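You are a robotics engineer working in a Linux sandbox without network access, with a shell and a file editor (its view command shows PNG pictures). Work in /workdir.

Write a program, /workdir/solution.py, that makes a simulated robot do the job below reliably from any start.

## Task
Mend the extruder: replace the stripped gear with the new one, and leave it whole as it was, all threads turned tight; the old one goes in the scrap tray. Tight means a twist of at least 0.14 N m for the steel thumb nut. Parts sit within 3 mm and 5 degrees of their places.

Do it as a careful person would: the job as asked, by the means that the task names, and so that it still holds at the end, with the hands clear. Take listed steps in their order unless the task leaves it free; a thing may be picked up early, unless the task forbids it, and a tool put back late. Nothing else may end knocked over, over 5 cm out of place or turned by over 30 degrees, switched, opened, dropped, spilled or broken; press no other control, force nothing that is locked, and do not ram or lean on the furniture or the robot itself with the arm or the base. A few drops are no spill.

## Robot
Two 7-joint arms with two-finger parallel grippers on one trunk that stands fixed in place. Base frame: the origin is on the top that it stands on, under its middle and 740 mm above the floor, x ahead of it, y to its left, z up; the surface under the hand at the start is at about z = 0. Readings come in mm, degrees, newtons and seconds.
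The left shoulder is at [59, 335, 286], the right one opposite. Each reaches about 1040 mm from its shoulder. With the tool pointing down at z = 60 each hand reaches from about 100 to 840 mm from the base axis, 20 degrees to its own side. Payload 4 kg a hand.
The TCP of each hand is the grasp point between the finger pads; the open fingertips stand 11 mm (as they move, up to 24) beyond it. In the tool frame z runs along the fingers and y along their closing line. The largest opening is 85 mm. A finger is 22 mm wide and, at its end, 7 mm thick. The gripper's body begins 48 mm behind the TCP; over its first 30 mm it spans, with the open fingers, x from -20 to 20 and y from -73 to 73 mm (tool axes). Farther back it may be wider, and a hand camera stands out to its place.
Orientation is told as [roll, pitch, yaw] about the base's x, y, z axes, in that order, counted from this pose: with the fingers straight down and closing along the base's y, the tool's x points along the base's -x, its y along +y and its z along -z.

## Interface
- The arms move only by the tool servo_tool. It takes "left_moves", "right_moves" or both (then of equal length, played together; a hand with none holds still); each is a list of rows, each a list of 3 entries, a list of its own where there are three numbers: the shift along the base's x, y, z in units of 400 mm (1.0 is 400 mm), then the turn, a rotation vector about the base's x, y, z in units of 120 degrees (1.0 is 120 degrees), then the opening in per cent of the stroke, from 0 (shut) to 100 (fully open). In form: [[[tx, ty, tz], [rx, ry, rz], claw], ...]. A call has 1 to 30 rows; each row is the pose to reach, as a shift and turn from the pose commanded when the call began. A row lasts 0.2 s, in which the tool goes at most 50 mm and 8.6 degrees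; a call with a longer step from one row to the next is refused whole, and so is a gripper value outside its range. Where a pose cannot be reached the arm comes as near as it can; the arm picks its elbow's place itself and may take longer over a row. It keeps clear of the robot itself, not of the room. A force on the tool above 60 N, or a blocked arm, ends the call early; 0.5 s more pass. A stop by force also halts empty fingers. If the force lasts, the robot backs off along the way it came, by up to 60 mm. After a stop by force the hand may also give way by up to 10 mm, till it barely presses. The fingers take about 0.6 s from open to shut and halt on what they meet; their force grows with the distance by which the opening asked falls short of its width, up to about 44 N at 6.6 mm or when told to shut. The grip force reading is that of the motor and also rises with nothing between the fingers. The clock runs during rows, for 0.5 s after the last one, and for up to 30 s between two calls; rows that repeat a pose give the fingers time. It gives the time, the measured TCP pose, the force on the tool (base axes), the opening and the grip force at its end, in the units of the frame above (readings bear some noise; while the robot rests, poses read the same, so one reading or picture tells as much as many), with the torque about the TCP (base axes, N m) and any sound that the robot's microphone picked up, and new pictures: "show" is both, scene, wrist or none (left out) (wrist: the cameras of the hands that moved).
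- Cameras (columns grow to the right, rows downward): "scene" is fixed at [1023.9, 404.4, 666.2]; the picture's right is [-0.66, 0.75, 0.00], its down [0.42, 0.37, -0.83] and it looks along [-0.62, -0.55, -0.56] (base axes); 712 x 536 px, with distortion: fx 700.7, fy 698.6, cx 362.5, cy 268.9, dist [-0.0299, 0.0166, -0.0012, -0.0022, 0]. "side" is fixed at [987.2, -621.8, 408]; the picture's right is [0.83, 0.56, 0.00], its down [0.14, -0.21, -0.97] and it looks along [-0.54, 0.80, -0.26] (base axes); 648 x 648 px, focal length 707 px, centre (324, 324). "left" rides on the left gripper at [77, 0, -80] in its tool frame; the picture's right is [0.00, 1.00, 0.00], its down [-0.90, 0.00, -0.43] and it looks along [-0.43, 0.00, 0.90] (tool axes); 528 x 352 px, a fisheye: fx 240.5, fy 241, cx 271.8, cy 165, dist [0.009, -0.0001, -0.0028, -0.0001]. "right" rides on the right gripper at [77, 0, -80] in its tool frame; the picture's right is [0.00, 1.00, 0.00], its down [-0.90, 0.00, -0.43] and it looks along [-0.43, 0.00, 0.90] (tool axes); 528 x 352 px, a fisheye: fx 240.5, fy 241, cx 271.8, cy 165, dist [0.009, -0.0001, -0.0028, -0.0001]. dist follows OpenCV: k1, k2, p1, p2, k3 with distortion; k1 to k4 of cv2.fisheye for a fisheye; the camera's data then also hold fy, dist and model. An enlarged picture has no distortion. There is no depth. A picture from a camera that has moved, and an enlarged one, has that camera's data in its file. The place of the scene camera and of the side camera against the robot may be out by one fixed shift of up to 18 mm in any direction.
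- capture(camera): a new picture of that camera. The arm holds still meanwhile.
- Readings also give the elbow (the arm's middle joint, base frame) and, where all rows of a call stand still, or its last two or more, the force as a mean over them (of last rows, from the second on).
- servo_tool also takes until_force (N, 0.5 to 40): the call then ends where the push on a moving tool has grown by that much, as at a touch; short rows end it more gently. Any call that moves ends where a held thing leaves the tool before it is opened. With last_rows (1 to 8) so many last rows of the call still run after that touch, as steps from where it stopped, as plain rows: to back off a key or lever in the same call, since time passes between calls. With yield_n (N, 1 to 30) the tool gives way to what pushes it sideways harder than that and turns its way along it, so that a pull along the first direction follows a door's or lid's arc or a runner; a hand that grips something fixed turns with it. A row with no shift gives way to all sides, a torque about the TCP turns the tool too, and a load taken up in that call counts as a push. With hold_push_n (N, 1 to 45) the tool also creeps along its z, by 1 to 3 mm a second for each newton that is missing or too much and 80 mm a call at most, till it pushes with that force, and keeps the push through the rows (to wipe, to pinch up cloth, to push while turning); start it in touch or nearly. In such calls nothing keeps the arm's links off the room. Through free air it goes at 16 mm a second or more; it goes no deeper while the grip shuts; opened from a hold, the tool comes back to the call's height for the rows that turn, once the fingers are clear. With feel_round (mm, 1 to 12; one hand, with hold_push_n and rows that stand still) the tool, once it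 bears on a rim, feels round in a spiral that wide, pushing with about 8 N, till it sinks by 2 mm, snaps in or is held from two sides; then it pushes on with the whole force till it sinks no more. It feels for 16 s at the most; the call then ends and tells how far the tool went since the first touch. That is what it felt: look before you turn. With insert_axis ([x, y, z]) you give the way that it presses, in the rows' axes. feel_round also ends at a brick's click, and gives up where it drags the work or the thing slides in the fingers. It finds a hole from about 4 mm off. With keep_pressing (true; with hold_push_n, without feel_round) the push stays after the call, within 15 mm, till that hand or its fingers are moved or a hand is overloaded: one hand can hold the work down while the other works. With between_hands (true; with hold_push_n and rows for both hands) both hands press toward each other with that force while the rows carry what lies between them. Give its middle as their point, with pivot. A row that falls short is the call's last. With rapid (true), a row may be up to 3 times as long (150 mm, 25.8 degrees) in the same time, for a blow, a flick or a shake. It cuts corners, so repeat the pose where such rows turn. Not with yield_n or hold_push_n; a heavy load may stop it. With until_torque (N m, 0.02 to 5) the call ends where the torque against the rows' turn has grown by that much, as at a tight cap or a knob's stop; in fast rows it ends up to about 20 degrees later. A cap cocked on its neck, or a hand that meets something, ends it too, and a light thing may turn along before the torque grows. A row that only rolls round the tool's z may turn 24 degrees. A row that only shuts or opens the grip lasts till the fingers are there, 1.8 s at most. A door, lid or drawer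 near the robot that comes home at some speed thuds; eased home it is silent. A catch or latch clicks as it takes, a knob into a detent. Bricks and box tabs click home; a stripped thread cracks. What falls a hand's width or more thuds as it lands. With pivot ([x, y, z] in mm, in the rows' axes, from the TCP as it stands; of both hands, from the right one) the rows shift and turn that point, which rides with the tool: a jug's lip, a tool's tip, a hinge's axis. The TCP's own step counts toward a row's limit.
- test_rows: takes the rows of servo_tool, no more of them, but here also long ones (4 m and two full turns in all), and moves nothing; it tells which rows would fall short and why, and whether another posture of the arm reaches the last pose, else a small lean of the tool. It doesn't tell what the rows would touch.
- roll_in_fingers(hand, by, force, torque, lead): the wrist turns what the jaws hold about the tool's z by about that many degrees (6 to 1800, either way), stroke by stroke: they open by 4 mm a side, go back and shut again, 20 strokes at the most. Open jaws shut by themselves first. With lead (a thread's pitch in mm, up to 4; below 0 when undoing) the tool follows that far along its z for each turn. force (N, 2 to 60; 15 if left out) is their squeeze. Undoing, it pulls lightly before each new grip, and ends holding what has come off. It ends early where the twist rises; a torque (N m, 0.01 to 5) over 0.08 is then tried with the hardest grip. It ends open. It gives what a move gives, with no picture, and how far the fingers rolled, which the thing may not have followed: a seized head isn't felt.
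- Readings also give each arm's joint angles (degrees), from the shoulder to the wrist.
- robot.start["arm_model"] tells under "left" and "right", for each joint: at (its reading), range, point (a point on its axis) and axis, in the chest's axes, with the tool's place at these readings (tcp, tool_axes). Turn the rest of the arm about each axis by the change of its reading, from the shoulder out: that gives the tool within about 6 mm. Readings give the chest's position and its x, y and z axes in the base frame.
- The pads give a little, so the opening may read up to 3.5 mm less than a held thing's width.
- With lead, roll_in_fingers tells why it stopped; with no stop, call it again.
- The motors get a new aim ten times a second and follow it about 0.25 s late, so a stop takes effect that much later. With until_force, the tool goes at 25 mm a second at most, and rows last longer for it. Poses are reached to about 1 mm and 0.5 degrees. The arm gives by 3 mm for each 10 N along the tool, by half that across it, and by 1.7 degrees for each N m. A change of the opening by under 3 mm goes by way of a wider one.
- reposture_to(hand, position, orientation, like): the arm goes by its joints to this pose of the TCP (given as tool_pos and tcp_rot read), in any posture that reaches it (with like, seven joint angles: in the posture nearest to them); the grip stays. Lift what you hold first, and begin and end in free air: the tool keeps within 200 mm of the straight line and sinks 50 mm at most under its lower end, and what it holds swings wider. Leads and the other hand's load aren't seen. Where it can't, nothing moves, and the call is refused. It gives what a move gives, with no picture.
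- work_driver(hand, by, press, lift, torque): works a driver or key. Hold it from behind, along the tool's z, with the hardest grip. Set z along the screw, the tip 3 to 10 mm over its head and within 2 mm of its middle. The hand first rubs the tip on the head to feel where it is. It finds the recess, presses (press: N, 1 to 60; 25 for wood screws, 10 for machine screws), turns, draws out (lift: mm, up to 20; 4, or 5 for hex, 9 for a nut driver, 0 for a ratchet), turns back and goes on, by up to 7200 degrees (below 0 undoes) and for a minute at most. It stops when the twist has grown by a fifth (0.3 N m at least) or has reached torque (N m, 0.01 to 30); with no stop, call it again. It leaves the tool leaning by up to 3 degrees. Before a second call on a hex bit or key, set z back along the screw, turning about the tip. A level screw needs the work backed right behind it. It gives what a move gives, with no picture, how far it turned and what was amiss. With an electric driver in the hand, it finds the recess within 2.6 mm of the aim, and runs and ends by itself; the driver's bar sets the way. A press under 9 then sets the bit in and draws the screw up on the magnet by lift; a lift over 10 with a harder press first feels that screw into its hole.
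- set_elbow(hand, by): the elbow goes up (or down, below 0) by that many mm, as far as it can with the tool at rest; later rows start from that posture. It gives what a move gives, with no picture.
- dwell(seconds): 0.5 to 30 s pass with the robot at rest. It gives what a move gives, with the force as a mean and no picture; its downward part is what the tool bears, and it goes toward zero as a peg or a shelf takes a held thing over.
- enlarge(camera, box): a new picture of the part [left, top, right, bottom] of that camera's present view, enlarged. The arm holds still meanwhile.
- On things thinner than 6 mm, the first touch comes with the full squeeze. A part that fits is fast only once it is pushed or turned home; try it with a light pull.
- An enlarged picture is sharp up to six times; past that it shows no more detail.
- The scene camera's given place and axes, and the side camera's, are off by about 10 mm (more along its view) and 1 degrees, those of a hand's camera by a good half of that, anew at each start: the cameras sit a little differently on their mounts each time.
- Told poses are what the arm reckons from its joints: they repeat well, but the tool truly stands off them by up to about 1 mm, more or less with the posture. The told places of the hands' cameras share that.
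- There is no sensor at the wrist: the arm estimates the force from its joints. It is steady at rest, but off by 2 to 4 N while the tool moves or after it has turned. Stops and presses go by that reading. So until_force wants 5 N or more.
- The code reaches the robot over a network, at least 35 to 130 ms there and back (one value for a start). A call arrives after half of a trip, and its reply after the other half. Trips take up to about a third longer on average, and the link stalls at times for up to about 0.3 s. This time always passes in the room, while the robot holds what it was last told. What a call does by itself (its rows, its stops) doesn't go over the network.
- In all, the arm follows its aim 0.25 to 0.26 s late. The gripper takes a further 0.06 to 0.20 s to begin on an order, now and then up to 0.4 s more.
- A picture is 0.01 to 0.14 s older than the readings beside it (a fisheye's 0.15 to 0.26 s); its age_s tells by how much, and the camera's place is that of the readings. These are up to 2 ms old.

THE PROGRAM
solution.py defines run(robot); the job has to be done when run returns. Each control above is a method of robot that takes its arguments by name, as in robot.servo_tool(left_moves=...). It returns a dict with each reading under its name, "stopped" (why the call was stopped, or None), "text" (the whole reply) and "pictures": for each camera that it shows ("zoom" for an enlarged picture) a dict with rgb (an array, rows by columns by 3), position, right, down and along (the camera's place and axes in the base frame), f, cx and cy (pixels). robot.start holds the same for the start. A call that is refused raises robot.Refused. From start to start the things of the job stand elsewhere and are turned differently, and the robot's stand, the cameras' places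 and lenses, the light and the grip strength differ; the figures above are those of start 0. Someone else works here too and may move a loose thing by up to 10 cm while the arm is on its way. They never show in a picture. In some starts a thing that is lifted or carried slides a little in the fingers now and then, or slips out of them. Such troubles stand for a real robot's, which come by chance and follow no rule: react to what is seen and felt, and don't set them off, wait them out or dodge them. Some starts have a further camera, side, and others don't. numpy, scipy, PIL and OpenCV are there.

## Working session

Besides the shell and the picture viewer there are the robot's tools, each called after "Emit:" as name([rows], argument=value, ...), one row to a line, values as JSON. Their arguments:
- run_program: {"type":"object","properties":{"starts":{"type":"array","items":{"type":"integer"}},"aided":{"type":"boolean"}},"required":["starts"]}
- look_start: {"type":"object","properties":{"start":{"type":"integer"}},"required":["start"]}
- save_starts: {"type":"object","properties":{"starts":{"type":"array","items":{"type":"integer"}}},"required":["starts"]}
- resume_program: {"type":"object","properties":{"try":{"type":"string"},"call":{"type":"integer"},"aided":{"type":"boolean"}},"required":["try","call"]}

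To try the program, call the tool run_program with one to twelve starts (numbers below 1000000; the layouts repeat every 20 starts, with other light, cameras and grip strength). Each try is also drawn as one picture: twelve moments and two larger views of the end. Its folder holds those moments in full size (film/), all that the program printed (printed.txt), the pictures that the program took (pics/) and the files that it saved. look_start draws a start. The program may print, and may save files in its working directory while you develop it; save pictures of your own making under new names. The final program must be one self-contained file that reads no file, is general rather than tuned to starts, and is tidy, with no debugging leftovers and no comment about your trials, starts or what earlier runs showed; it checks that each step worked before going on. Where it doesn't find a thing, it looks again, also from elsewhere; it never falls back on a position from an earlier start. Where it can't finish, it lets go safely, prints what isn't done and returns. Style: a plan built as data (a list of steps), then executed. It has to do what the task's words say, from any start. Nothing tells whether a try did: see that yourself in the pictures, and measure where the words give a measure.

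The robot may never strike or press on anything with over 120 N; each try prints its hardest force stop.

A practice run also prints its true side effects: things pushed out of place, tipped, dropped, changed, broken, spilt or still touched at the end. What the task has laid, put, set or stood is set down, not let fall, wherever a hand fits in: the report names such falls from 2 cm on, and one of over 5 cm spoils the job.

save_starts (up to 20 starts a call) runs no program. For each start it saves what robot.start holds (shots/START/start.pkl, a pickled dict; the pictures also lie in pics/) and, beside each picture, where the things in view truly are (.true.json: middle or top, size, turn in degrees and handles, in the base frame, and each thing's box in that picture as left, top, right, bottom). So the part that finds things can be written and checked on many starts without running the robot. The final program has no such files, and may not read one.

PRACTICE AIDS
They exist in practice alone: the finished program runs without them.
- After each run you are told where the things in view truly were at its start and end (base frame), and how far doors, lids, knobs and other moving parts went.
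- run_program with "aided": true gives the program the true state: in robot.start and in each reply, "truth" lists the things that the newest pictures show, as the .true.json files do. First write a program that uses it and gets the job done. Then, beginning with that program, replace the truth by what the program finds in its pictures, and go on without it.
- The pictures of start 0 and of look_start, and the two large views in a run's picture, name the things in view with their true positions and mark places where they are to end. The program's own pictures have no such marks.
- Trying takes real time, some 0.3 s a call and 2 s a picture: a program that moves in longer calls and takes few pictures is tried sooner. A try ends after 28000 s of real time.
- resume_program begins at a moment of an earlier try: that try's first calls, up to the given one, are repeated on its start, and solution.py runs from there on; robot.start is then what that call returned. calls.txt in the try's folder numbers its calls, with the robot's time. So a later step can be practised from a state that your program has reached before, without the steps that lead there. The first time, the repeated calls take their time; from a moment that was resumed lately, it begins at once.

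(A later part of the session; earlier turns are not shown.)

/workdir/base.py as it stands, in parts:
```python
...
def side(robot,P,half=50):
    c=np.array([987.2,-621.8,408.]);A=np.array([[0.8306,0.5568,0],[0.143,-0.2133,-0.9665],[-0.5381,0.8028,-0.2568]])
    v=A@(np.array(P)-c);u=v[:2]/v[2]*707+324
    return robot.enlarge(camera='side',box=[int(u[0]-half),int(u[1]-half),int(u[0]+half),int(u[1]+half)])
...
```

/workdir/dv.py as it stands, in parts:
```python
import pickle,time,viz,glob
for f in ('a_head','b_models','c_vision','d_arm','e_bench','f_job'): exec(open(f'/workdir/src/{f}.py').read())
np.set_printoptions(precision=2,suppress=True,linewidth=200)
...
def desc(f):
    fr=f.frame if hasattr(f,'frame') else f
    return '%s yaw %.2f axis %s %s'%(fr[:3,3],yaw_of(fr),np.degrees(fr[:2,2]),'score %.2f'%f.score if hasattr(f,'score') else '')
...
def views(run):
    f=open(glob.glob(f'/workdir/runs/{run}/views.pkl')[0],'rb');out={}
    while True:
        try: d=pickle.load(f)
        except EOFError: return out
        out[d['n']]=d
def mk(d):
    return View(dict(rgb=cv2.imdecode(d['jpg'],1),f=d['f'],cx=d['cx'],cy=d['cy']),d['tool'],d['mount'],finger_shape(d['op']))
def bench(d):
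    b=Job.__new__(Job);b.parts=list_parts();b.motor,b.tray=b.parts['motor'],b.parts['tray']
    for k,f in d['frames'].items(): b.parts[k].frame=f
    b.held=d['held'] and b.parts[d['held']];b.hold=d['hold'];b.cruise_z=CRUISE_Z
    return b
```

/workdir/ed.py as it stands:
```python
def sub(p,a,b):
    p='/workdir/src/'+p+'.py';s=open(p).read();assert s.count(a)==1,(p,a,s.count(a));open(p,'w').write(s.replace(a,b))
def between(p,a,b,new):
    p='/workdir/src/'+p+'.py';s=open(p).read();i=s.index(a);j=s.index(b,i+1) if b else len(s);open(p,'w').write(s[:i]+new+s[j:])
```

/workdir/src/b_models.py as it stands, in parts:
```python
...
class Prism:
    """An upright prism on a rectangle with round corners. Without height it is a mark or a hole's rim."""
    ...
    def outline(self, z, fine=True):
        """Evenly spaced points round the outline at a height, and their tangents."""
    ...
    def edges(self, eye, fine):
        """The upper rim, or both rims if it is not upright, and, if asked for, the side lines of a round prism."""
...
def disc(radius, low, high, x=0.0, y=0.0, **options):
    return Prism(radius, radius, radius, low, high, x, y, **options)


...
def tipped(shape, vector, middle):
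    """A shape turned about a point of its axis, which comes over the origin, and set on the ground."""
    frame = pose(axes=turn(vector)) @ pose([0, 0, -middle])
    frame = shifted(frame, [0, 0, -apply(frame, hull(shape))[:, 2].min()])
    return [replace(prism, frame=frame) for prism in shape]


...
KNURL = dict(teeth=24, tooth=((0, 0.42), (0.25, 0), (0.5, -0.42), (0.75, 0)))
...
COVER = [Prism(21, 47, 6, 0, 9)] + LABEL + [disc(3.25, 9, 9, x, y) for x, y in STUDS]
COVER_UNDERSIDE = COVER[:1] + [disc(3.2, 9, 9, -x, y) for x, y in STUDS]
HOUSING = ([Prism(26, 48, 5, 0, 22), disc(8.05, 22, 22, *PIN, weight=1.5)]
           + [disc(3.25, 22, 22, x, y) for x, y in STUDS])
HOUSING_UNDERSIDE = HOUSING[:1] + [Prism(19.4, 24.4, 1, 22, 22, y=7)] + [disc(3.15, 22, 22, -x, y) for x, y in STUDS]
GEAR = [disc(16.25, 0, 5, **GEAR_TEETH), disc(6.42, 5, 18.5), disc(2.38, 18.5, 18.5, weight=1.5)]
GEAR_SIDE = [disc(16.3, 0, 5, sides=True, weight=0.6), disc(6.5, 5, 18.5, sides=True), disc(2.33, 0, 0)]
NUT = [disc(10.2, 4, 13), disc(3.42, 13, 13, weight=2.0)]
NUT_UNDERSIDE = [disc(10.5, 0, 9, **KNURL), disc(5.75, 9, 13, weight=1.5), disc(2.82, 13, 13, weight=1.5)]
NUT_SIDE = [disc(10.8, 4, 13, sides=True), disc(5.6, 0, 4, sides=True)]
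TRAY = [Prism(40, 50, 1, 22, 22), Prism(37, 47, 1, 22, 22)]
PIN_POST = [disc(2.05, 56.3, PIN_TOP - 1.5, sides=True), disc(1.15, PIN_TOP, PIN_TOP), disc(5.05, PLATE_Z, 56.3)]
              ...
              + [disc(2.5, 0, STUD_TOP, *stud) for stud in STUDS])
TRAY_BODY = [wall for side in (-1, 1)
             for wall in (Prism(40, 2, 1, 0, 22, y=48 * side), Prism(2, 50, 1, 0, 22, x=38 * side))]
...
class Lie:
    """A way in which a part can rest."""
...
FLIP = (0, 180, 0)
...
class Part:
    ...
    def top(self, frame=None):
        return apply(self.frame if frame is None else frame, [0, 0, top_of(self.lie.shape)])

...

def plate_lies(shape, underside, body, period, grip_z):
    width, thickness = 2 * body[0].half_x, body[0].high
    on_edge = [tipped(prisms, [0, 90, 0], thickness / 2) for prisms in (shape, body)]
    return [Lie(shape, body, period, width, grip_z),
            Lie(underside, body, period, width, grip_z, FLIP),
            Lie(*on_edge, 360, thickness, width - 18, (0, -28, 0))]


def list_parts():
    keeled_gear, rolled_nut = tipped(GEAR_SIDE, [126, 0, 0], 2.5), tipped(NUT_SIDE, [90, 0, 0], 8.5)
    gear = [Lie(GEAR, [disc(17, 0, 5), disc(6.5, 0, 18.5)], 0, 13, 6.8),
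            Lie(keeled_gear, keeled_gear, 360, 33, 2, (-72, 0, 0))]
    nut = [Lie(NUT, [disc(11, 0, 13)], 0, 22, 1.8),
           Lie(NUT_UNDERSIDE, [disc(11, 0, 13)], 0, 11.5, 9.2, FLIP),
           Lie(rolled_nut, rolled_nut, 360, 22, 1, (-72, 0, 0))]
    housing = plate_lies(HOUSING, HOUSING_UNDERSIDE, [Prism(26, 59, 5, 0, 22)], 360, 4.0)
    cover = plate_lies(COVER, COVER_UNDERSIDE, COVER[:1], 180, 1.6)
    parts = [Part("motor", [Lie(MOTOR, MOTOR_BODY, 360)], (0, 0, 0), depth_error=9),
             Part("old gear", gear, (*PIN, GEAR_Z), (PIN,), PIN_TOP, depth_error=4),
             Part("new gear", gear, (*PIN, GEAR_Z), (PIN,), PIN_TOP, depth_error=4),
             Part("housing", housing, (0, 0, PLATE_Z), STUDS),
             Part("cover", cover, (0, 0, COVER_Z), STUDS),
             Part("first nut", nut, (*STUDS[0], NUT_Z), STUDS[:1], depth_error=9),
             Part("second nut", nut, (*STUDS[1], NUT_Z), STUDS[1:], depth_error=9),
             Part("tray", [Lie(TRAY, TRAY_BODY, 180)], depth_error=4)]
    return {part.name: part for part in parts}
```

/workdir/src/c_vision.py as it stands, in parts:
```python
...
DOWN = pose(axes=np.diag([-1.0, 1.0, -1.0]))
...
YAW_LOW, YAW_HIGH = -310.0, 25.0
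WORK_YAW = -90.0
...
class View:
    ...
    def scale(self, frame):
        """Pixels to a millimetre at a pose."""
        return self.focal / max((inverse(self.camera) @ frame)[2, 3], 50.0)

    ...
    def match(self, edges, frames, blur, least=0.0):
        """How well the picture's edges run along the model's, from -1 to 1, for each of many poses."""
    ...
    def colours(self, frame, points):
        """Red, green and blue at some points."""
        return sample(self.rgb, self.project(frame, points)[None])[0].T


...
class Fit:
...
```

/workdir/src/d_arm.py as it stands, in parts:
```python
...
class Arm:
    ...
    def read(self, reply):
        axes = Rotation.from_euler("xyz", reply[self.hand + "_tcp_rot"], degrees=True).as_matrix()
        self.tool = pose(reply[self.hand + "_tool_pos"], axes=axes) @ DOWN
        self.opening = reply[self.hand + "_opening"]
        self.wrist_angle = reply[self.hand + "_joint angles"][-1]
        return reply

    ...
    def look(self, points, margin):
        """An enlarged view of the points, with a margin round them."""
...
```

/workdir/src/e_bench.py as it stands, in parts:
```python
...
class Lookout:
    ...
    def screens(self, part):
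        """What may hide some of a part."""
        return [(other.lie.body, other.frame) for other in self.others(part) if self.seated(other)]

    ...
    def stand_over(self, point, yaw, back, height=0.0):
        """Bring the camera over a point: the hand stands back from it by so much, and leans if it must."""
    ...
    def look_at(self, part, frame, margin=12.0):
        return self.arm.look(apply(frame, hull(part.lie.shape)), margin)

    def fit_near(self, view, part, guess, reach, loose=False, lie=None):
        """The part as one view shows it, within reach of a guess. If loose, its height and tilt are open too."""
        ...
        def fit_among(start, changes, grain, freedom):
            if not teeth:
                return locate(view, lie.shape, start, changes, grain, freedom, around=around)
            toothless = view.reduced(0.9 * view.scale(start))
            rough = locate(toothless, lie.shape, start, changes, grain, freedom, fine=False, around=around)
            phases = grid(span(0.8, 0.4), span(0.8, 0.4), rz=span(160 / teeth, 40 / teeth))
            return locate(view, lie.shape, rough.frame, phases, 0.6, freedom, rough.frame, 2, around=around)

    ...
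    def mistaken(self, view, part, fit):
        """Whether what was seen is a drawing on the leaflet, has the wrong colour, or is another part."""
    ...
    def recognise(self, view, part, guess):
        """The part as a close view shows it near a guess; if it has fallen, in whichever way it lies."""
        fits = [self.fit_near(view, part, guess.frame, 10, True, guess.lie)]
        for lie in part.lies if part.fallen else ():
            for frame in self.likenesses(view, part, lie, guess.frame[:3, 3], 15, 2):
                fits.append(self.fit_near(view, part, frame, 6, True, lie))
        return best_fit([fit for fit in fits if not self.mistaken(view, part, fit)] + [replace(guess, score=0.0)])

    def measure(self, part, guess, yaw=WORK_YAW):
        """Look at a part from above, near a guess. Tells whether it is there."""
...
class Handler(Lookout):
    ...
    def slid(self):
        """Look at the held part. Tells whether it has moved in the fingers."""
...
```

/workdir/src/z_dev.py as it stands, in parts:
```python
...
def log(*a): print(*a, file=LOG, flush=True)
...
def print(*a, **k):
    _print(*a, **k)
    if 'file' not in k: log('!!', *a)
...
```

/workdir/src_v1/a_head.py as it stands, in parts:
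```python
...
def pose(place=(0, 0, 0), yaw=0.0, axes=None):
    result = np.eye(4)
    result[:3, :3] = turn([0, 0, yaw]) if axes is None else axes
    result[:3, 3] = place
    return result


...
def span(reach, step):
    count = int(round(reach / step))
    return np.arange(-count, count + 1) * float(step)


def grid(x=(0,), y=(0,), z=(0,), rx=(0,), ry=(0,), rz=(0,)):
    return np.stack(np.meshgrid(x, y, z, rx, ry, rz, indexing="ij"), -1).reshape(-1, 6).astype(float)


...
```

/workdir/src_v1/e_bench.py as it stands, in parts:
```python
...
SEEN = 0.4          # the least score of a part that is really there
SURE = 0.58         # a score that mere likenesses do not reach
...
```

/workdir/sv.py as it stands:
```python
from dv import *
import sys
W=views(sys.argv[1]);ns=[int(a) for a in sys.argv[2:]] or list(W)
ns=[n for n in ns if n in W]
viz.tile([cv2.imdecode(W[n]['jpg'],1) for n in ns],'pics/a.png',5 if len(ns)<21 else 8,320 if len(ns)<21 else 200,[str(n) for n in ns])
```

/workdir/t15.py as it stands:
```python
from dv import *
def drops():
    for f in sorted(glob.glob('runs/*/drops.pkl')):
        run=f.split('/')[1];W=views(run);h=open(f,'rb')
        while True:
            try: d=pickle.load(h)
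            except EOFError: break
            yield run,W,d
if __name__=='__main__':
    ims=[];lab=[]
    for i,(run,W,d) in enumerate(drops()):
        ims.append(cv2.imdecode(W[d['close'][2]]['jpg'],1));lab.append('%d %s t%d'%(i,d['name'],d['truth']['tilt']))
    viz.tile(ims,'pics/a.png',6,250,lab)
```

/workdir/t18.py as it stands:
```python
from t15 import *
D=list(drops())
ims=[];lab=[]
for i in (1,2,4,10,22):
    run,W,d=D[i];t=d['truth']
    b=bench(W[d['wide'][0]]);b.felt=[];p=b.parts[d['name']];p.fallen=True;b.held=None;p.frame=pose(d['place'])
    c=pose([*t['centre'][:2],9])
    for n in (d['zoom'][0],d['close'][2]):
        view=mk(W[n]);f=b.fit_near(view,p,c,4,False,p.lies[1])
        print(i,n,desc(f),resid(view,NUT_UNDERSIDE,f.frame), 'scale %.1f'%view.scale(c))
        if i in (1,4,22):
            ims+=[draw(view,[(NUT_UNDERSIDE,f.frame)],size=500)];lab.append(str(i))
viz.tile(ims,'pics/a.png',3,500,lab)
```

View /workdir/pics/a.png

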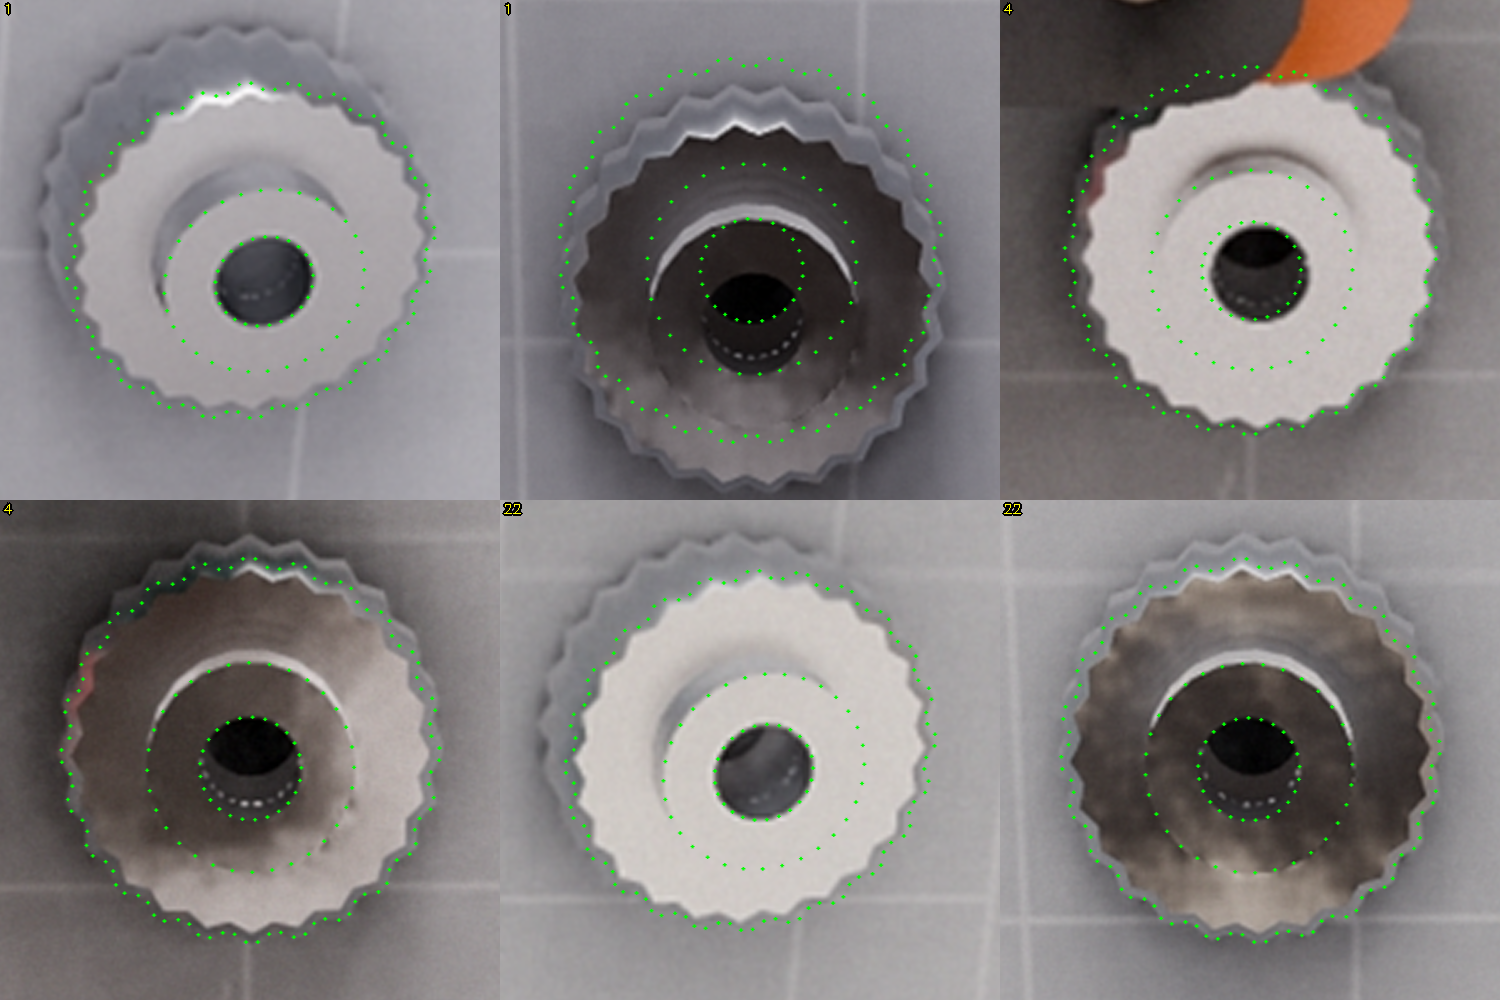

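```bash
cd /workdir && cat > /tmp/e.py <<'EOF'
from ed import *
sub('b_models','disc(10.5, 0, 9, **KNURL)','disc(10.05, 0, 9, **KNURL)')
sub('b_models','NUT_SIDE = [disc(10.8, 4, 13, sides=True), disc(5.6, 0, 4, sides=True)]\n','')
between('b_models','def plate_lies','    parts = [Part("motor"','''def list_parts():
    keeled_gear = tipped(GEAR_SIDE, [126, 0, 0], 2.5)
    gear = [Lie(GEAR, [disc(17, 0, 5), disc(6.5, 0, 18.5)], 0, 13, 6.8),
            Lie(keeled_gear, keeled_gear, 360, 33, 2, (-72, 0, 0))]
    nut = [Lie(NUT, NUT_BODY, 0, 22, 1.8), Lie(NUT_UNDERSIDE, NUT_BODY, 0, 11.5, 9.2, FLIP)]
    housing = [Lie(HOUSING, HOUSING_BODY, 360, 52, 4), Lie(HOUSING_UNDERSIDE, HOUSING_BODY, 360, 52, 4, FLIP)]
    cover = [Lie(COVER, COVER[:1], 180, 42, 1.6), Lie(COVER_UNDERSIDE, COVER[:1], 180, 42, 1.6, FLIP)]
''')
sub('b_models','TRAY_BODY = [','HOUSING_BODY = [Prism(26, 59, 5, 0, 22)]\nNUT_BODY = [disc(11, 0, 13)]\nTRAY_BODY = [')
sub('e_bench','grid(span(0.8, 0.4), span(0.8, 0.4), rz=span(160 / teeth, 40 / teeth))','grid(span(3.2, 0.4), span(3.2, 0.4), rz=span(160 / teeth, 40 / teeth))')
EOF
PYTHONPATH=. python /tmp/e.py; python t18.py;  (OMP_NUM_THREADS=1 python t17.py 0 1 2 3 4 5 6 7 8 9 10 12 13 14 > /tmp/a.txt 2>&1 & OMP_NUM_THREADS=1 python t17.py 11 15 17 18 19 20 21 22 23 24 25 26 27 > /tmp/b.txt 2>&1; wait; cat /tmp/a.txt /tmp/b.txt)
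```

```text
1 97 [ 563.52 -165.77    9.  ] yaw 5.38 axis [0. 0.] score 0.71 0:[-0.15 -0.03  0.04] 1:[-0.13 -0.07  0.15] 2:[-0.02  0.01 -0.02] scale 4.6
1 109 [ 563.59 -166.65    9.  ] yaw -7.53 axis [0. 0.] score 0.64 0:[-0.06  0.07 -0.02] 1:[-0.02 -0.02  0.01] 2:[0.01 0.01 0.01] scale 6.9
2 144 [522.73   1.41   9.  ] yaw -7.37 axis [0. 0.] score 0.79 0:[-0.1   0.05  0.02] 1:[-0.01 -0.02  0.01] 2:[-0.04  0.02 -0.01] scale 4.5
2 156 [522.77   0.58   9.  ] yaw -6.36 axis [0. 0.] score 0.74 0:[-0.1   0.02 -0.06] 1:[-0.01 -0.02  0.01] 2:[-0.    0.01  0.01] scale 6.8
4 90 [ 560.66 -220.95    9.  ] yaw 0.05 axis [0. 0.] score 0.46 0:[-0.1   0.06 -0.07] 1:[ 0.06  0.18 -0.05] 2:[-0.06  0.05 -0.11] scale 4.9
4 102 [ 561.01 -221.58    9.  ] yaw 0.67 axis [0. 0.] score 0.60 0:[-0.15  0.01 -0.04] 1:[-0.01  0.02 -0.03] 2:[-0.05  0.07  0.01] scale 6.8
10 84 [ 572.61 -155.81    9.  ] yaw 1.79 axis [0. 0.] score 0.72 0:[-0.1   0.05 -0.01] 1:[-0.1   0.   -0.05] 2:[-0.04  0.03 -0.  ] scale 4.6
10 96 [ 572.53 -155.71    9.  ] yaw 1.83 axis [0. 0.] score 0.77 0:[-0.12  0.03 -0.01] 1:[ 0.04  0.01 -0.02] 2:[ 0.02  0.01 -0.02] scale 6.8
22 92 [633.38  11.81   9.  ] yaw 1.34 axis [0. 0.] score 0.71 0:[-0.12 -0.04  0.01] 1:[-0.19 -0.13  0.17] 2:[-0.04 -0.   -0.02] scale 4.7
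22 104 [633.84  12.4    9.  ] yaw 2.09 axis [0. 0.] score 0.67 0:[-0.14  0.02 -0.05] 1:[ 0.01  0.01 -0.02] 2:[-0.01 -0.04  0.04] scale 6.7
0 first nut 0 w L0 0.72/L0 0.63 w L0 0.95/L0 0.35 | L0 0.73 t0 d1 z86 | L0 0.92 t0 d1 z86 | L0 0.79 t0 d1 z86 | L0 0.70 t0 d1 z86 2s 1s
1 first nut 180 w L0 0.65/- w L0 0.68/- | L1 0.73 t0 d2 z5 | L1 0.73 t0 d1 z6 | L1 0.72 t0 d1 z8 | L1 0.54 t0 d2 z20 2s 1s
2 second nut 180 w L0 0.74/L1 0.74 w L0 0.83/L0 0.44 | L1 0.80 t0 d1 z6 | L1 0.76 t0 d2 z6 | L1 0.80 t0 d1 z8 | L1 0.77 t0 d1 z7 2s 1s
3 cover 72 w L0 0.31/L0 0.36 w L0 0.32/L1 0.37 | L0 0.42 t36 d20 z10 | L1 0.41 t42 d12 z10 | L1 0.51 t25 d12 z12 | L1 0.32 t33 d6 z10 2s 1s
4 first nut 180 w L0 0.70/L0 0.27 w L0 0.86/L1 0.20 | L0 0.45 t0 d1 z7 | L0 0.63 t0 d1 z2 | L1 0.71 t0 d1 z7 | L1 0.62 t0 d2 z7 1s 0s
5 second nut 180 w -/L0 0.38 w -/L1 0.52 | L0 0.00 t0 d4 z9 | L0 0.00 t0 d4 z9 | L0 0.00 t0 d4 z9 | L0 0.00 t0 d4 z9 1s 0s
6 cover 90 w -/L0 0.33 w -/L1 0.25 | L1 0.36 t24 d18 z9 | L1 0.35 t43 d22 z12 | L1 0.29 t46 d12 z11 | L0 0.29 t0 d22 z8 1s 1s
7 housing 180 w L1 0.95/L1 0.53 w L1 0.94/L1 0.55 | L1 0.95 t0 d1 z9 | L1 0.93 t0 d1 z9 | L1 0.96 t0 d1 z9 | L1 0.96 t0 d1 z9 2s 1s
8 old gear 126 w L1 0.68/L1 0.42 w L1 0.83/L0 0.22 | L1 0.51 t0 d6 z11 | L1 0.67 t0 d9 z16 | L1 0.55 t0 d6 z9 | L1 0.63 t0 d7 z8 3s 2s
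9 new gear 14 w L0 0.47/L0 0.25 w L1 0.47/L0 0.29 | L0 0.90 t14 d2 z14 | L0 0.91 t14 d1 z14 | L0 0.85 t14 d1 z14 | L0 0.85 t14 d1 z14 4s 2s
10 first nut 180 w L0 0.81/L0 0.38 w L0 0.82/L0 0.36 | L1 0.73 t0 d0 z6 | L1 0.75 t0 d1 z7 | L1 0.69 t0 d0 z8 | L1 0.78 t0 d1 z8 1s 0s
12 cover 180 w L1 0.88/L1 0.43 w L1 0.92/L1 0.43 | L1 0.86 t0 d1 z9 | L1 0.90 t0 d1 z10 | L1 0.92 t0 d0 z9 | L1 0.94 t0 d0 z10 1s 1s
13 old gear 7 w L0 0.49/L1 0.50 w L1 0.57/L1 0.43 | L0 0.72 t7 d2 z11 | L0 0.75 t7 d2 z12 | L0 0.76 t7 d1 z11 | L0 0.71 t7 d1 z11 4s 2s
14 new gear 0 w L0 0.77/L0 0.45 w L0 0.68/L0 0.41 | L0 0.86 t0 d0 z56 | L0 0.87 t0 d0 z55 | L0 0.83 t0 d0 z56 | L0 0.73 t0 d1 z56 4s 1s
11 second nut 180 w L0 0.78/L1 0.42 w L0 0.78/L1 0.35 | L1 0.75 t0 d1 z7 | L1 0.74 t0 d0 z6 | L1 0.73 t0 d1 z9 | L1 0.68 t0 d1 z8 2s 1s
15 first nut 180 w L0 0.84/L1 0.64 w L0 0.75/L0 0.60 | L1 0.66 t0 d1 z6 | L1 0.86 t0 d2 z8 | L1 0.76 t0 d1 z8 | L0 0.42 t0 d4 z8 2s 0s
17 cover 180 w -/- w L1 0.88/L1 0.38 | L0 0.00 t0 d4 z9 | L1 0.84 t2 d3 z14 | L1 0.86 t0 d0 z9 | L1 0.96 t0 d0 z9 2s 1s
18 housing 180 w L1 0.98/L1 0.55 w L1 0.96/L1 0.43 | L1 0.97 t0 d1 z9 | L1 0.93 t0 d1 z10 | L1 0.96 t0 d0 z9 | L1 0.97 t0 d1 z9 3s 1s
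19 old gear 8 w L1 0.67/L0 0.25 w L0 0.61/L1 0.52 | L0 0.73 t8 d1 z11 | L0 0.87 t8 d3 z11 | L0 0.79 t8 d2 z12 | L0 0.71 t7 d2 z12 3s 2s
20 new gear 16 w L0 0.48/L0 0.32 w L0 0.51/L1 0.53 | L0 0.93 t16 d3 z14 | L0 0.89 t17 d4 z15 | L0 0.94 t16 d3 z15 | L0 0.95 t16 d3 z15 3s 2s
21 first nut 0 w L0 0.71/L0 0.44 w L0 0.94/L0 0.41 | L0 0.84 t0 d0 z90 | L0 0.94 t0 d1 z91 | L0 0.73 t0 d1 z90 | L0 0.69 t0 d0 z90 1s 0s
22 first nut 180 w L0 0.73/L1 0.31 w L0 0.72/L1 0.26 | L1 0.73 t0 d1 z5 | L1 0.71 t0 d1 z6 | L1 0.71 t0 d1 z7 | L1 0.67 t0 d0 z7 2s 0s
23 second nut 90 w -/L1 0.33 w -/L1 0.26 | L0 0.00 t0 d14 z9 | L0 0.42 t0 d6 z9 | L0 0.37 t0 d2 z7 | L0 0.39 t0 d5 z3 1s 0s
24 cover 171 w L1 0.69/L1 0.33 w L1 0.53/L0 0.28 | L1 0.88 t8 d1 z16 | L1 0.86 t8 d1 z16 | L1 0.89 t9 d2 z15 | L1 0.92 t8 d1 z16 2s 2s
25 housing 15 w L0 0.68/L0 0.41 w L0 0.76/L0 0.41 | L0 0.00 t0 d4 z9 | L0 0.00 t0 d4 z9 | L1 0.33 t0 d3 z9 | L0 0.76 t6 d4 z5 3s 2s
26 old gear 30 w L0 0.48/L1 0.52 w L1 0.69/L0 0.21 | L0 0.74 t31 d6 z17 | L1 0.50 t0 d3 z7 | L0 0.72 t30 d6 z17 | L0 0.73 t30 d6 z17 5s 2s
27 new gear 30 w -/L1 0.47 w -/L1 0.48 | L0 0.65 t30 d5 z10 | L0 0.67 t31 d7 z9 | L0 0.86 t30 d5 z9 | L0 0.87 t30 d5 z9 4s 2s
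```

```bash
cd /workdir && sed -i 's/disc(10.05, 0, 9, \*\*KNURL)/disc(9.95, 0, 9, **KNURL)/' src/b_models.py && sed -i 's/b.hold=d\[.hold.\];b.cruise_z=CRUISE_Z/&;b.felt=[]/' dv.py && cat > t19.py <<'EOF'
from t15 import *
import re
def parts_scores(view,shape,fr,around):
    out=[]
    for i in range(len(shape)):
        sh=[replace(q,weight=1.0*(j==i)) for j,q in enumerate(shape)]
        e=view.edges(sh,fr,True,around);out.append(view.match(e,fr[None],max(1,.2*view.scale(fr)))[0])
    return np.round(out,2)
def both(b,p,view,c,tag):
    fs=[b.fit_near(view,p,c,6,True,l) for l in p.lies]
    print(tag,'sc%.1f'%view.scale(c),*['| %.2f z%.0f %s'%(f.score,f.frame[2,3]-c[2,3],parts_scores(view,f.lie.shape,f.frame,b.screens(p))) for f in fs])
D=list(drops())
for i in (1,2,4,10,11,15,22):
    run,W,d=D[i];t=d['truth']
    b=bench(W[d['wide'][0]]);p=b.parts[d['name']];p.fallen=True;b.held=None;p.frame=pose(d['place'])
    c=pose([*t['centre'][:2],9])
    for n in (d['zoom']+d['close'] if i in (4,15) else d['zoom'][:1]+d['close'][:2]): both(b,p,mk(W[n]),c,'F%d'%i)
k=0
for f in sorted(glob.glob('runs/015*/log.txt')):
    run=f.split('/')[1];W=views(run)
    for m in list(re.finditer(r'fit (\d+) (\w+ nut) r10 \[([^\]]*)\].* s([\d.]+)',open(f).read()))[1:4:2]:
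        d=W[int(m[1])];b=bench(d);p=b.parts[m[2]];x=np.array(m[3].split(),float)
        if float(m[4])>.4: both(b,p,mk(d),pose(x),'U'+run[9:])
EOF
python t19.py
```

```text
F1 sc4.6 | 0.39 z-1 [0.65 0.2 ] | 0.73 z-3 [0.78 0.5  0.99]
F1 sc6.9 | 0.52 z-5 [0.47 0.56] | 0.71 z-0 [0.73 0.47 0.99]
F1 sc6.8 | 0.45 z-6 [0.41 0.47] | 0.71 z-1 [0.73 0.49 0.99]
F2 sc4.5 | 0.60 z-7 [0.75 0.51] | 0.79 z-1 [0.88 0.55 0.99]
F2 sc6.9 | 0.51 z-2 [0.53 0.48] | 0.74 z-0 [0.74 0.46 0.99]
F2 sc6.9 | 0.48 z-6 [0.65 0.37] | 0.79 z-0 [0.79 0.65 0.99]
F4 sc4.9 | 0.43 z-2 [0.77 0.  ] | 0.42 z-1 [0.88 0.01 0.  ]
F4 sc4.7 | 0.62 z-7 [0.76 0.5 ] | 0.62 z-0 [0.88 0.11 0.99]
F4 sc6.8 | 0.41 z-3 [0.71 0.18] | 0.69 z-1 [0.75 0.42 0.98]
F4 sc6.8 | 0.51 z3 [0.47 0.54] | 0.71 z-0 [0.81 0.43 0.98]
F4 sc6.8 | 0.49 z-2 [0.66 0.36] | 0.61 z-1 [0.82 0.52 0.58]
F4 sc6.8 | 0.54 z-8 [0.52 0.55] | 0.70 z-0 [0.72 0.48 0.95]
F10 sc4.6 | 0.58 z-8 [0.77 0.44] | 0.72 z-1 [0.9  0.37 0.99]
F10 sc6.8 | 0.41 z-4 [0.51 0.33] | 0.64 z0 [0.8  0.25 0.97]
F10 sc6.8 | 0.41 z-3 [0.33 0.46] | 0.68 z0 [0.68 0.47 0.96]
F11 sc4.9 | 0.56 z-6 [0.71 0.44] | 0.75 z-0 [0.9  0.44 0.99]
F11 sc6.8 | 0.45 z-3 [0.46 0.43] | 0.72 z0 [0.85 0.63 0.7 ]
F11 sc6.8 | 0.45 z-4 [0.37 0.51] | 0.74 z0 [0.68 0.63 0.94]
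F15 sc4.6 | 0.64 z-0 [0.62 0.64] | 0.66 z-1 [0.84 0.26 0.98]
F15 sc4.8 | 0.47 z-3 [0.59 0.38] | 0.86 z0 [0.85 0.77 0.99]
F15 sc6.6 | 0.48 z-4 [0.58 0.4 ] | 0.70 z0 [0.6  0.6  0.94]
F15 sc6.6 | 0.40 z-3 [0.53 0.31] | 0.76 z0 [0.85 0.53 0.98]
F15 sc6.6 | 0.45 z2 [0.31 0.51] | 0.33 z1 [0.82 0.32 0.  ]
F15 sc6.6 | 0.49 z-6 [0.57 0.45] | 0.78 z0 [0.83 0.6  0.97]
F22 sc4.7 | 0.43 z-2 [0.45 0.41] | 0.72 z-2 [0.87 0.39 0.99]
F22 sc6.7 | 0.51 z1 [0.52 0.5 ] | 0.74 z0 [0.82 0.55 0.9 ]
F22 sc6.7 | 0.51 z-3 [0.63 0.41] | 0.70 z-1 [0.82 0.39 0.99]
U1 sc6.1 | 0.74 z0 [0.69 0.78] | 0.31 z-3 [0.21 0.05 0.74]
U1 sc6.0 | 0.76 z-0 [0.73 0.79] | 0.31 z5 [0.28 0.02 0.71]
U10 sc6.1 | 0.68 z-0 [0.53 0.8 ] | 0.31 z9 [ 0.27 -0.06  0.81]
U10 sc6.1 | 0.77 z-0 [0.72 0.81] | 0.44 z7 [0.31 0.25 0.82]
U11 sc6.4 | 0.81 z-0 [0.85 0.77] | 0.34 z9 [0.33 0.05 0.74]
U11 sc10.2 | 0.74 z-0 [0.73 0.75] | 0.29 z1 [0.21 0.09 0.61]
U12 sc6.4 | 0.80 z-0 [0.6  0.96] | 0.36 z8 [0.32 0.12 0.73]
U12 sc6.4 | 0.97 z-0 [0.95 0.99] | 0.37 z9 [ 0.46 -0.02  0.76]
U13 sc6.7 | 0.79 z-0 [0.78 0.81] | 0.21 z1 [0.16 0.26 0.21]
U13 sc6.7 | 0.87 z0 [0.86 0.88] | 0.24 z8 [ 0.17 -0.07  0.7 ]
U14 sc6.7 | 0.79 z-0 [0.76 0.82] | 0.40 z10 [0.38 0.11 0.81]
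U14 sc6.6 | 0.78 z0 [0.73 0.82] | 0.34 z12 [0.29 0.03 0.8 ]
U15 sc6.5 | 0.99 z-0 [0.98 0.99] | 0.38 z9 [0.41 0.05 0.77]
U15 sc6.5 | 0.84 z0 [0.81 0.85] | 0.27 z0 [0.13 0.01 0.76]
U2 sc6.2 | 0.86 z-0 [0.75 0.94] | 0.31 z8 [ 0.34 -0.02  0.68]
U2 sc6.2 | 0.86 z0 [0.85 0.87] | 0.34 z7 [0.33 0.04 0.72]
U5 sc6.4 | 0.79 z-0 [0.75 0.82] | 0.34 z0 [0.22 0.11 0.77]
U5 sc6.4 | 0.79 z-0 [0.77 0.8 ] | 0.34 z9 [0.31 0.04 0.75]
U6 sc6.4 | 0.73 z0 [0.84 0.65] | 0.31 z2 [0.14 0.06 0.79]
U6 sc6.4 | 0.91 z-0 [0.83 0.97] | 0.34 z8 [0.33 0.01 0.77]
U8 sc6.5 | 0.80 z0 [0.77 0.83] | 0.36 z8 [0.28 0.1  0.77]
U8 sc6.5 | 0.85 z0 [0.79 0.89] | 0.35 z7 [0.36 0.05 0.72]
U9 sc6.6 | 0.84 z-0 [0.82 0.86] | 0.36 z-5 [0.18 0.18 0.76]
U9 sc6.6 | 0.96 z0 [0.96 0.95] | 0.41 z10 [0.46 0.09 0.78]
```

```bash
cd /workdir && cat reg.py; cat > /tmp/e.py <<'EOF'
from ed import *
between('e_bench','    def measure(','        drop = min(','''    def measure(self, part, guess, yaw=WORK_YAW):
        """Look at a part from above, near a guess, and in doubt from the other side. Tells whether it is there."""
        looks = []
        for yaw in (yaw, yaw + 170 * (1 if yaw < -160 else -1)):
            self.stand_over(part.top(guess.frame), max(yaw, YAW_LOW), 55)
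            view = self.look_at(part, guess.frame, 20 if part.fallen else 12)
            looks.append((self.recognise(view, part, guess), view))
            if not 0.7 * SEEN < looks[-1][0].score < SURE:
                break
        fit, view = max(looks, key=lambda look: look[0].score)
        if fit.score < SEEN:
            return False
''')
EOF
PYTHONPATH=. python /tmp/e.py; grep -h 'fit .* r10' runs/01[45]*/log.txt | awk '{n=$3; if($4!="r10") n=n" "$4; for(i=1;i<=NF;i++) if($i ~ /^s[-0-9]/) s=substr($i,2); print n, s}' | sort | awk '{k=$1" "(NF>2?$2:""); a[k]=a[k]" "$NF} END{for(k in a) print k":", substr(a[k],1,130)}'; grep -h -c SLID runs/01[45]*/log.txt | tr '\n' ' '
```

```text
# regression of fit_near on logged views
from dv import *
import sys,re
KEY={'old gear':'stripped','first nut':'nut','second nut':'nut','housing':'gear housing','cover':'cover','new gear':'new gear','motor':'motor','tray':'tray'}
def cases(runs,names):
    for run in runs:
        W=views(run)
        for l in open(glob.glob(f'runs/{run}/log.txt')[0]):
            m=re.match(r'\s+fit (\d+) ([a-z ]+) r(10|3|7|8) ',l)
            if not m or not any(n in m[2] for n in names): continue
            d=W[int(m[1])];b=bench(d);p=b.parts[m[2]];v=mk(d)
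            ts=[t for t in d['truth'] if KEY[p.name] in t['name'] and 'foot_top_z' in t]
            if not ts: continue
            t=min(ts,key=lambda t:np.linalg.norm(v.project(np.eye(4),[t['centre']])[0]-264))
            if np.linalg.norm(v.project(np.eye(4),[t['centre']])[0]-264)>200: continue
            z=0 if p.name=='motor' else t['foot_top_z'][0]
            yield run,d['n'],int(m[3]),b,p,v,pose([*t['centre'][:2],z],t['yaw']-90),t
if __name__=='__main__':
    rng=np.random.default_rng(0);runs=sys.argv[2:] or ['013_start0','013_start3','014_start0','014_start3','014_start4','014_start7']
    bad=0;n=0
    for run,k,r,b,p,v,g,t in cases(runs,sys.argv[1].split(',')):
        out=[];t0=time.time()
        for i in range(4):
            s=shifted(g,[*rng.uniform(-1,1,2)*(r-2.5)*.8,0])
            out.append(b.fit_near(v,p,s,r,loose=r in(8,10)))
        sc=np.array([f.score for f in out]);n+=4;bad+=(sc<.45).sum()
        if sc.min()<.6 or np.ptp(sc)>.1 or t['tilt']>2: print(run,k,p.name,r,t['tilt'],sc,[round(float(tilt_of(f.frame))) for f in out],'%.1fs'%((time.time()-t0)/4))
    print(bad,n)
new gear:  0.00 0.02 0.11 0.12 0.16 0.55 0.85 0.86 0.86 0.86 0.88 0.88 0.88 0.89 0.90 0.90 0.90 0.90 0.90 0.91 0.92 0.92 0.92 0.92 0.92 0.92
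first nut:  0.29 0.45 0.50 0.60 0.62 0.63 0.67 0.68 0.70 0.71 0.72 0.72 0.73 0.73 0.74 0.74 0.75 0.75 0.76 0.76 0.76 0.77 0.78 0.78 0.78 0.78
old gear:  0.48 0.66 0.67 0.70 0.70 0.70 0.70 0.71 0.71 0.71 0.71 0.71 0.71 0.72 0.72 0.72 0.72 0.73 0.73 0.73 0.73 0.73 0.73 0.73 0.73 0.73
housing :  0.21 0.35 0.52 0.80 0.92 0.93 0.93 0.94 0.94 0.94 0.94 0.94 0.95 0.95 0.95 0.95 0.95 0.95 0.95 0.95 0.95 0.95 0.95 0.95 0.95 0.96
cover :  0.11 0.14 0.16 0.17 0.17 0.23 0.26 0.27 0.29 0.35 0.36 0.36 0.37 0.38 0.39 0.39 0.81 0.85 0.87 0.87 0.87 0.88 0.88 0.89 0.89 0.90
second nut:  0.13 0.34 0.66 0.68 0.70 0.71 0.71 0.72 0.73 0.74 0.74 0.74 0.75 0.75 0.75 0.76 0.76 0.76 0.77 0.77 0.78 0.78 0.78 0.78 0.78 0.79
motor :  0.57 0.58 0.64 0.67 0.69 0.69 0.69 0.70 0.70 0.70 0.71 0.71 0.72 0.72 0.73 0.74 0.74 0.74 0.74 0.75 0.75 0.77 0.77 0.77 0.77 0.78
tray :  0.53 0.55 0.56 0.56 0.56 0.56 0.56 0.57 0.57 0.57 0.57 0.66 0.69 0.72 0.73 0.73 0.73 0.74 0.75 0.75 0.76 0.76 0.76 0.77 0.77 0.77
0 0 0 0 0 0 0 0 1 0 0 1 0 0 1 0 
```

```bash
cd /workdir && grep -A2 -E 'fit [0-9]+ (housing r10.* s0.(52|35)|new gear r10.* s0.55|old gear r10.* s0.48|first nut r10.* s0.(45|50)) ' runs/01[45]*/log.txt | sed -e 's/  */ /g' | cut -c1-210; grep -h SLID runs/01[45]*/log.txt | sed -e 's/  */ /g' | cut -c1-200
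```

```text
runs/014_start0/log.txt: fit 257 housing r10 [533.31 137.04 12.52] y-0.4 ax[0. 0.] s0.35 0.4s
runs/014_start0/log.txt- MEASURE housing False [541.45 128.96 9. ] y0.2 ax[0. 0.] [([588.0, 107.0, 20.0], 91.0, 0, [9.0, 31.0])]
runs/014_start0/log.txt- . 258 servo t475.8 [541.5 94. 209.4] [ 0.1 0. -89.8] F [-0.2 -0.5 -0.2] Tz -0.13 op 65.6 0.1 j7 49.1 ('d', [0.3, 19.7, 75.0], 0) 
--
runs/014_start3/log.txt: fit 70 new gear r10 [700.22 -70.31 3.85] y-5.8 ax[0. 0.] s0.55 0.7s
runs/014_start3/log.txt- MEASURE new gear True [699.75 -70.36 0. ] y-5.8 ax[0. 0.] [([697.0, -70.0, 14.0], 88.0, 16, [0.0, 27.0])]
runs/014_start3/log.txt-STEP 3 undo the first thumb nut call 70 t 100.9 cpu 22
--
runs/014_start7/log.txt: fit 167 old gear r10 [731.16 36.83 9.52] y-72.8 ax[0. 0.] s0.48 0.4s
runs/014_start7/log.txt- MEASURE old gear True [731.22 36.82 9. ] y-72.9 ax[0. 0.] [([729.0, 37.0, 23.0], 18.0, 11, [10.0, 36.0])]
runs/014_start7/log.txt-STEP 8 fit the new gear call 167 t 364.2 cpu 21
--
runs/015_start10/log.txt: fit 50 first nut r10 [ 604.28 -137.29 91.4 ] y0.1 ax[0. 0.] s0.50 0.1s
runs/015_start10/log.txt- MEASURE first nut True [ 604.15 -138.54 86. ] y0.0 ax[0. 0.] [([604.0, -139.0, 92.0], 90.0, 0, [86.0, 99.0]), ([576.0, -61.0, 92.0], 90.0, 0, [86.0, 99.0])]
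runs/015_start10/log.txt- . 51 servo t68.8 [ 604.5 -138.2 133.8] [ -0.3 -0.2 -90. ] F [-0.2 -1.8 2.3] Tz 0.1 op 35.1 0.1 j7 69.9 ('d', [0.7, 55.4, -0.0], 0) 
--
runs/015_start11/log.txt: fit 44 first nut r10 [554.43 -37.31 92. ] y0.0 ax[0. 0.] s0.45 0.2s
runs/015_start11/log.txt- MEASURE first nut True [554.06 -39.03 86. ] y-0.1 ax[0. 0.] [([554.0, -39.0, 92.0], 90.0, 0, [86.0, 99.0]), ([526.0, 39.0, 92.0], 90.0, 0, [86.0, 99.0])]
runs/015_start11/log.txt- . 45 servo t58.4 [553.9 -38.3 134.2] [ -0.1 -0.2 -90. ] F [ 2.9 -1.8 -5.2] Tz 0.02 op 35.5 0.0 j7 39.7 ('d', [-0.2, 55.2, 0.1], 0) 
--
runs/015_start5/log.txt: fit 257 housing r10 [540.69 0.71 54.86] y179.8 ax[0. 0.] s0.52 0.4s
runs/015_start5/log.txt- MEASURE housing True [540.69 0.69 55. ] y179.8 ax[0. 0.] [([541.0, -1.0, 66.0], 90.0, 0, [55.0, 77.0])]
runs/015_start5/log.txt- POSTS cover [540.69 0.69 77. ] y179.8 ax[0. 0.] seat [540.69 0.69 77. ] y179.8 ax[0. 0.] last [553.71 -36.76 0. ] y179.8 ax[0. 0.] s0.48
 SLID 340 first nut [ 1.45 0.3 -24.14] y90.0 ax[-1.2 0. ] free [503.66 -89.37 102.43] y-0.1 ax[0. 1.3] s0.79 now [503.74 -89.05 102.16] y-0.1 ax[-0.1 1.2] [([504.0, -88.0, 109.0], 116.0, 2, [102.0, 11
 SLID 285 cover [ -0.11 0.07 -27.05] y90.1 ax[0.4 0. ] free [590.36 50.21 99.02] y0.2 ax[ 0.1 -0.4] s0.95 now [590.52 50.41 98.85] y0.2 ax[ 0.1 -0.4] [([590.0, 50.0, 104.0], 90.0, 0, [99.0, 108.0])]
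 SLID 322 first nut [ 1.16 0.32 -24.39] y89.8 ax[-0.6 -0.1] free [554.79 -40.37 102.45] y-1.2 ax[0.1 0.6] s0.78 now [554.92 -40.32 102.31] y-1.2 ax[0.1 0.5] [([554.0, -39.0, 110.0], 134.0, 0, [103.0, 
```

```bash
cd /workdir && cat > t20.py <<'EOF'
from dv import *
import re,sys
class A: pass
for f in sorted(glob.glob('runs/01[45]*/log.txt'))[int(sys.argv[1])::2]:
    run=f.split('/')[1];W=views(run);txt=open(f).read();out=[]
    for m in re.finditer(r'(SLID|steady) (\d+) ([a-z ]+) \[',txt):
        d=W[int(m[2])];b=bench(d);v=mk(d);b.arm=A();b.arm.tool=v.tool;b.arm.opening=d['op'];b.look_at=lambda *a:v
        h=b.hold;t0=time.time()
        try: r=b.slid()
        except Trouble as e: r=e
        if r or m[1]=='SLID': out.append('\n   %s %s %s -> %s %s | %s'%(m[1],m[2],m[3],r,desc(DOWN@h),desc(DOWN@b.hold)))
    bad=[]
    for m in re.finditer(r'fit (\d+) ([a-z ]+) r10 \[([^\]]*)\] y([-\d.]+).* s([\d.]+).*\n  MEASURE .* True',txt):
        d=W[int(m[1])];b=bench(d);p=b.parts[m[2]];fit=Fit(pose(np.array(m[3].split(),float),float(m[4])),1,p.upright)
        if b.mistaken(mk(d),p,fit): bad.append((m[1],m[2]))
    print(run,'mistaken',bad,*out,flush=True)
EOF
export OMP_NUM_THREADS=1; python t20.py 0 > /tmp/a.txt 2>&1 & python t20.py 1 > /tmp/b.txt 2>&1; wait; cat /tmp/a.txt /tmp/b.txt
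```

```text
014_start0 mistaken []
014_start4 mistaken [('158', 'housing')]
015_start1 mistaken [('42', 'tray'), ('155', 'tray'), ('167', 'tray'), ('182', 'tray'), ('193', 'tray'), ('208', 'tray'), ('219', 'tray'), ('234', 'tray'), ('245', 'tray'), ('260', 'tray'), ('271', 'tray')]
015_start11 mistaken []
015_start13 mistaken [] 
   SLID 340 first nut -> False [  2.2    0.46 -25.39] yaw 90.07 axis [0.06 0.03]  | [  2.2    0.46 -25.39] yaw 90.07 axis [0.06 0.03] 
015_start15 mistaken []
015_start5 mistaken [('257', 'housing')]
015_start8 mistaken [] 
   SLID 322 first nut -> True [  0.24   0.35 -25.84] yaw 89.78 axis [ 0.07 -0.14]  | [  0.24   0.34 -23.46] yaw 89.78 axis [ 0.07 -0.14] 
014_start3 mistaken []
014_start7 mistaken []
015_start10 mistaken []
015_start12 mistaken []
015_start14 mistaken []
015_start2 mistaken [] 
   SLID 285 cover -> True [ -0.11   0.06 -24.51] yaw 90.15 axis [0.15 0.02]  | [ -0.11   0.07 -26.78] yaw 90.09 axis [0.15 0.02] 
015_start6 mistaken []
015_start9 mistaken []
```

```bash
cd /workdir && cat > t21.py <<'EOF'
from dv import *
import re,sys
R={}
for f in sorted(glob.glob('runs/01[456]*/log.txt')):
    run=f.split('/')[1];W=views(run);txt=open(f).read()
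    for m in re.finditer(r'fit (\d+) ([a-z ]+) r10 \[([^\]]*)\] y([-\d.]+).* s([\d.]+).*\n  MEASURE .* True',txt):
        d=W[int(m[1])];b=bench(d);p=b.parts[m[2]];fit=Fit(pose(np.array(m[3].split(),float),float(m[4])),1,p.upright)
        face = fit.lie.shape[0].outline(fit.lie.shape[0].high, False)[0]
        r,g,bl = mk(d).colours(fit.frame, 0.85 * face + 0.15 * face.mean(0))
        q={'housing':np.percentile(r-bl,60),'cover':np.percentile(np.abs(r-bl)/(r+bl),60),'tray':np.percentile((r-5)/g,20)}.get(m[2],np.median(bl)/np.median(r))
        if not (run=='015_start1' and m[2]=='tray'): R.setdefault(m[2],[]).append((round(float(q),2),run,m[1],int(np.median(r)),int(np.median(g)),int(np.median(bl))))
for k in ('housing','cover','tray','old gear','new gear'):
    v=sorted(R[k]);print(k,len(v),v[:3],'...',v[len(v)//2],'...',v[-2:])
EOF
python t21.py; python sv.py 014_start4 158
```

```text
housing 81 [(-10.06, '015_start5', '257', 75, 77, 76), (7.01, '014_start4', '158', 254, 254, 247), (33.51, '014_start4', '236', 248, 223, 215)] ... (139.63, '015_start10', '152', 229, 138, 93) ... [(186.8, '016_start18', '194', 213, 102, 34), (193.25, '016_start18', '180', 217, 107, 40)]
cover 92 [(0.01, '015_start13', '129', 62, 57, 61), (0.01, '015_start13', '283', 67, 63, 66), (0.01, '015_start13', '327', 61, 57, 60)] ... (0.06, '015_start8', '127', 66, 58, 59) ... [(0.15, '015_start11', '133', 74, 62, 57), (0.15, '015_start11', '232', 66, 55, 51)]
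tray 78 [(1.8, '015_start14', '177', 201, 44, 30), (1.83, '014_start0', '154', 196, 59, 47), (1.95, '014_start0', '166', 195, 58, 47)] ... (3.15, '015_start10', '41', 163, 26, 14) ... [(5.69, '014_start4', '36', 155, 16, 3), (5.73, '016_start19', '45', 163, 4, 1)]
old gear 51 [(0.23, '015_start11', '175', 120, 70, 27), (0.24, '015_start11', '155', 116, 69, 28), (0.24, '015_start11', '345', 129, 76, 31)] ... (0.38, '015_start2', '192', 120, 83, 46) ... [(0.48, '015_start5', '155', 154, 115, 74), (0.74, '014_start4', '162', 250, 212, 185)]
new gear 52 [(0.81, '015_start11', '180', 157, 137, 127), (0.81, '015_start11', '41', 146, 127, 117), (0.9, '015_start14', '194', 192, 180, 172)] ... (0.97, '015_start13', '58', 210, 204, 204) ... [(1.07, '015_start5', '46', 214, 222, 228), (1.07, '016_start5', '45', 215, 224, 230)]/workdir/t21.py:10: RuntimeWarning: divide by zero encountered in divide
  q={'housing':np.percentile(r-bl,60),'cover':np.percentile(np.abs(r-bl)/(r+bl),60),'tray':np.percentile((r-5)/g,20)}.get(m[2],np.median(bl)/np.median(r))
```

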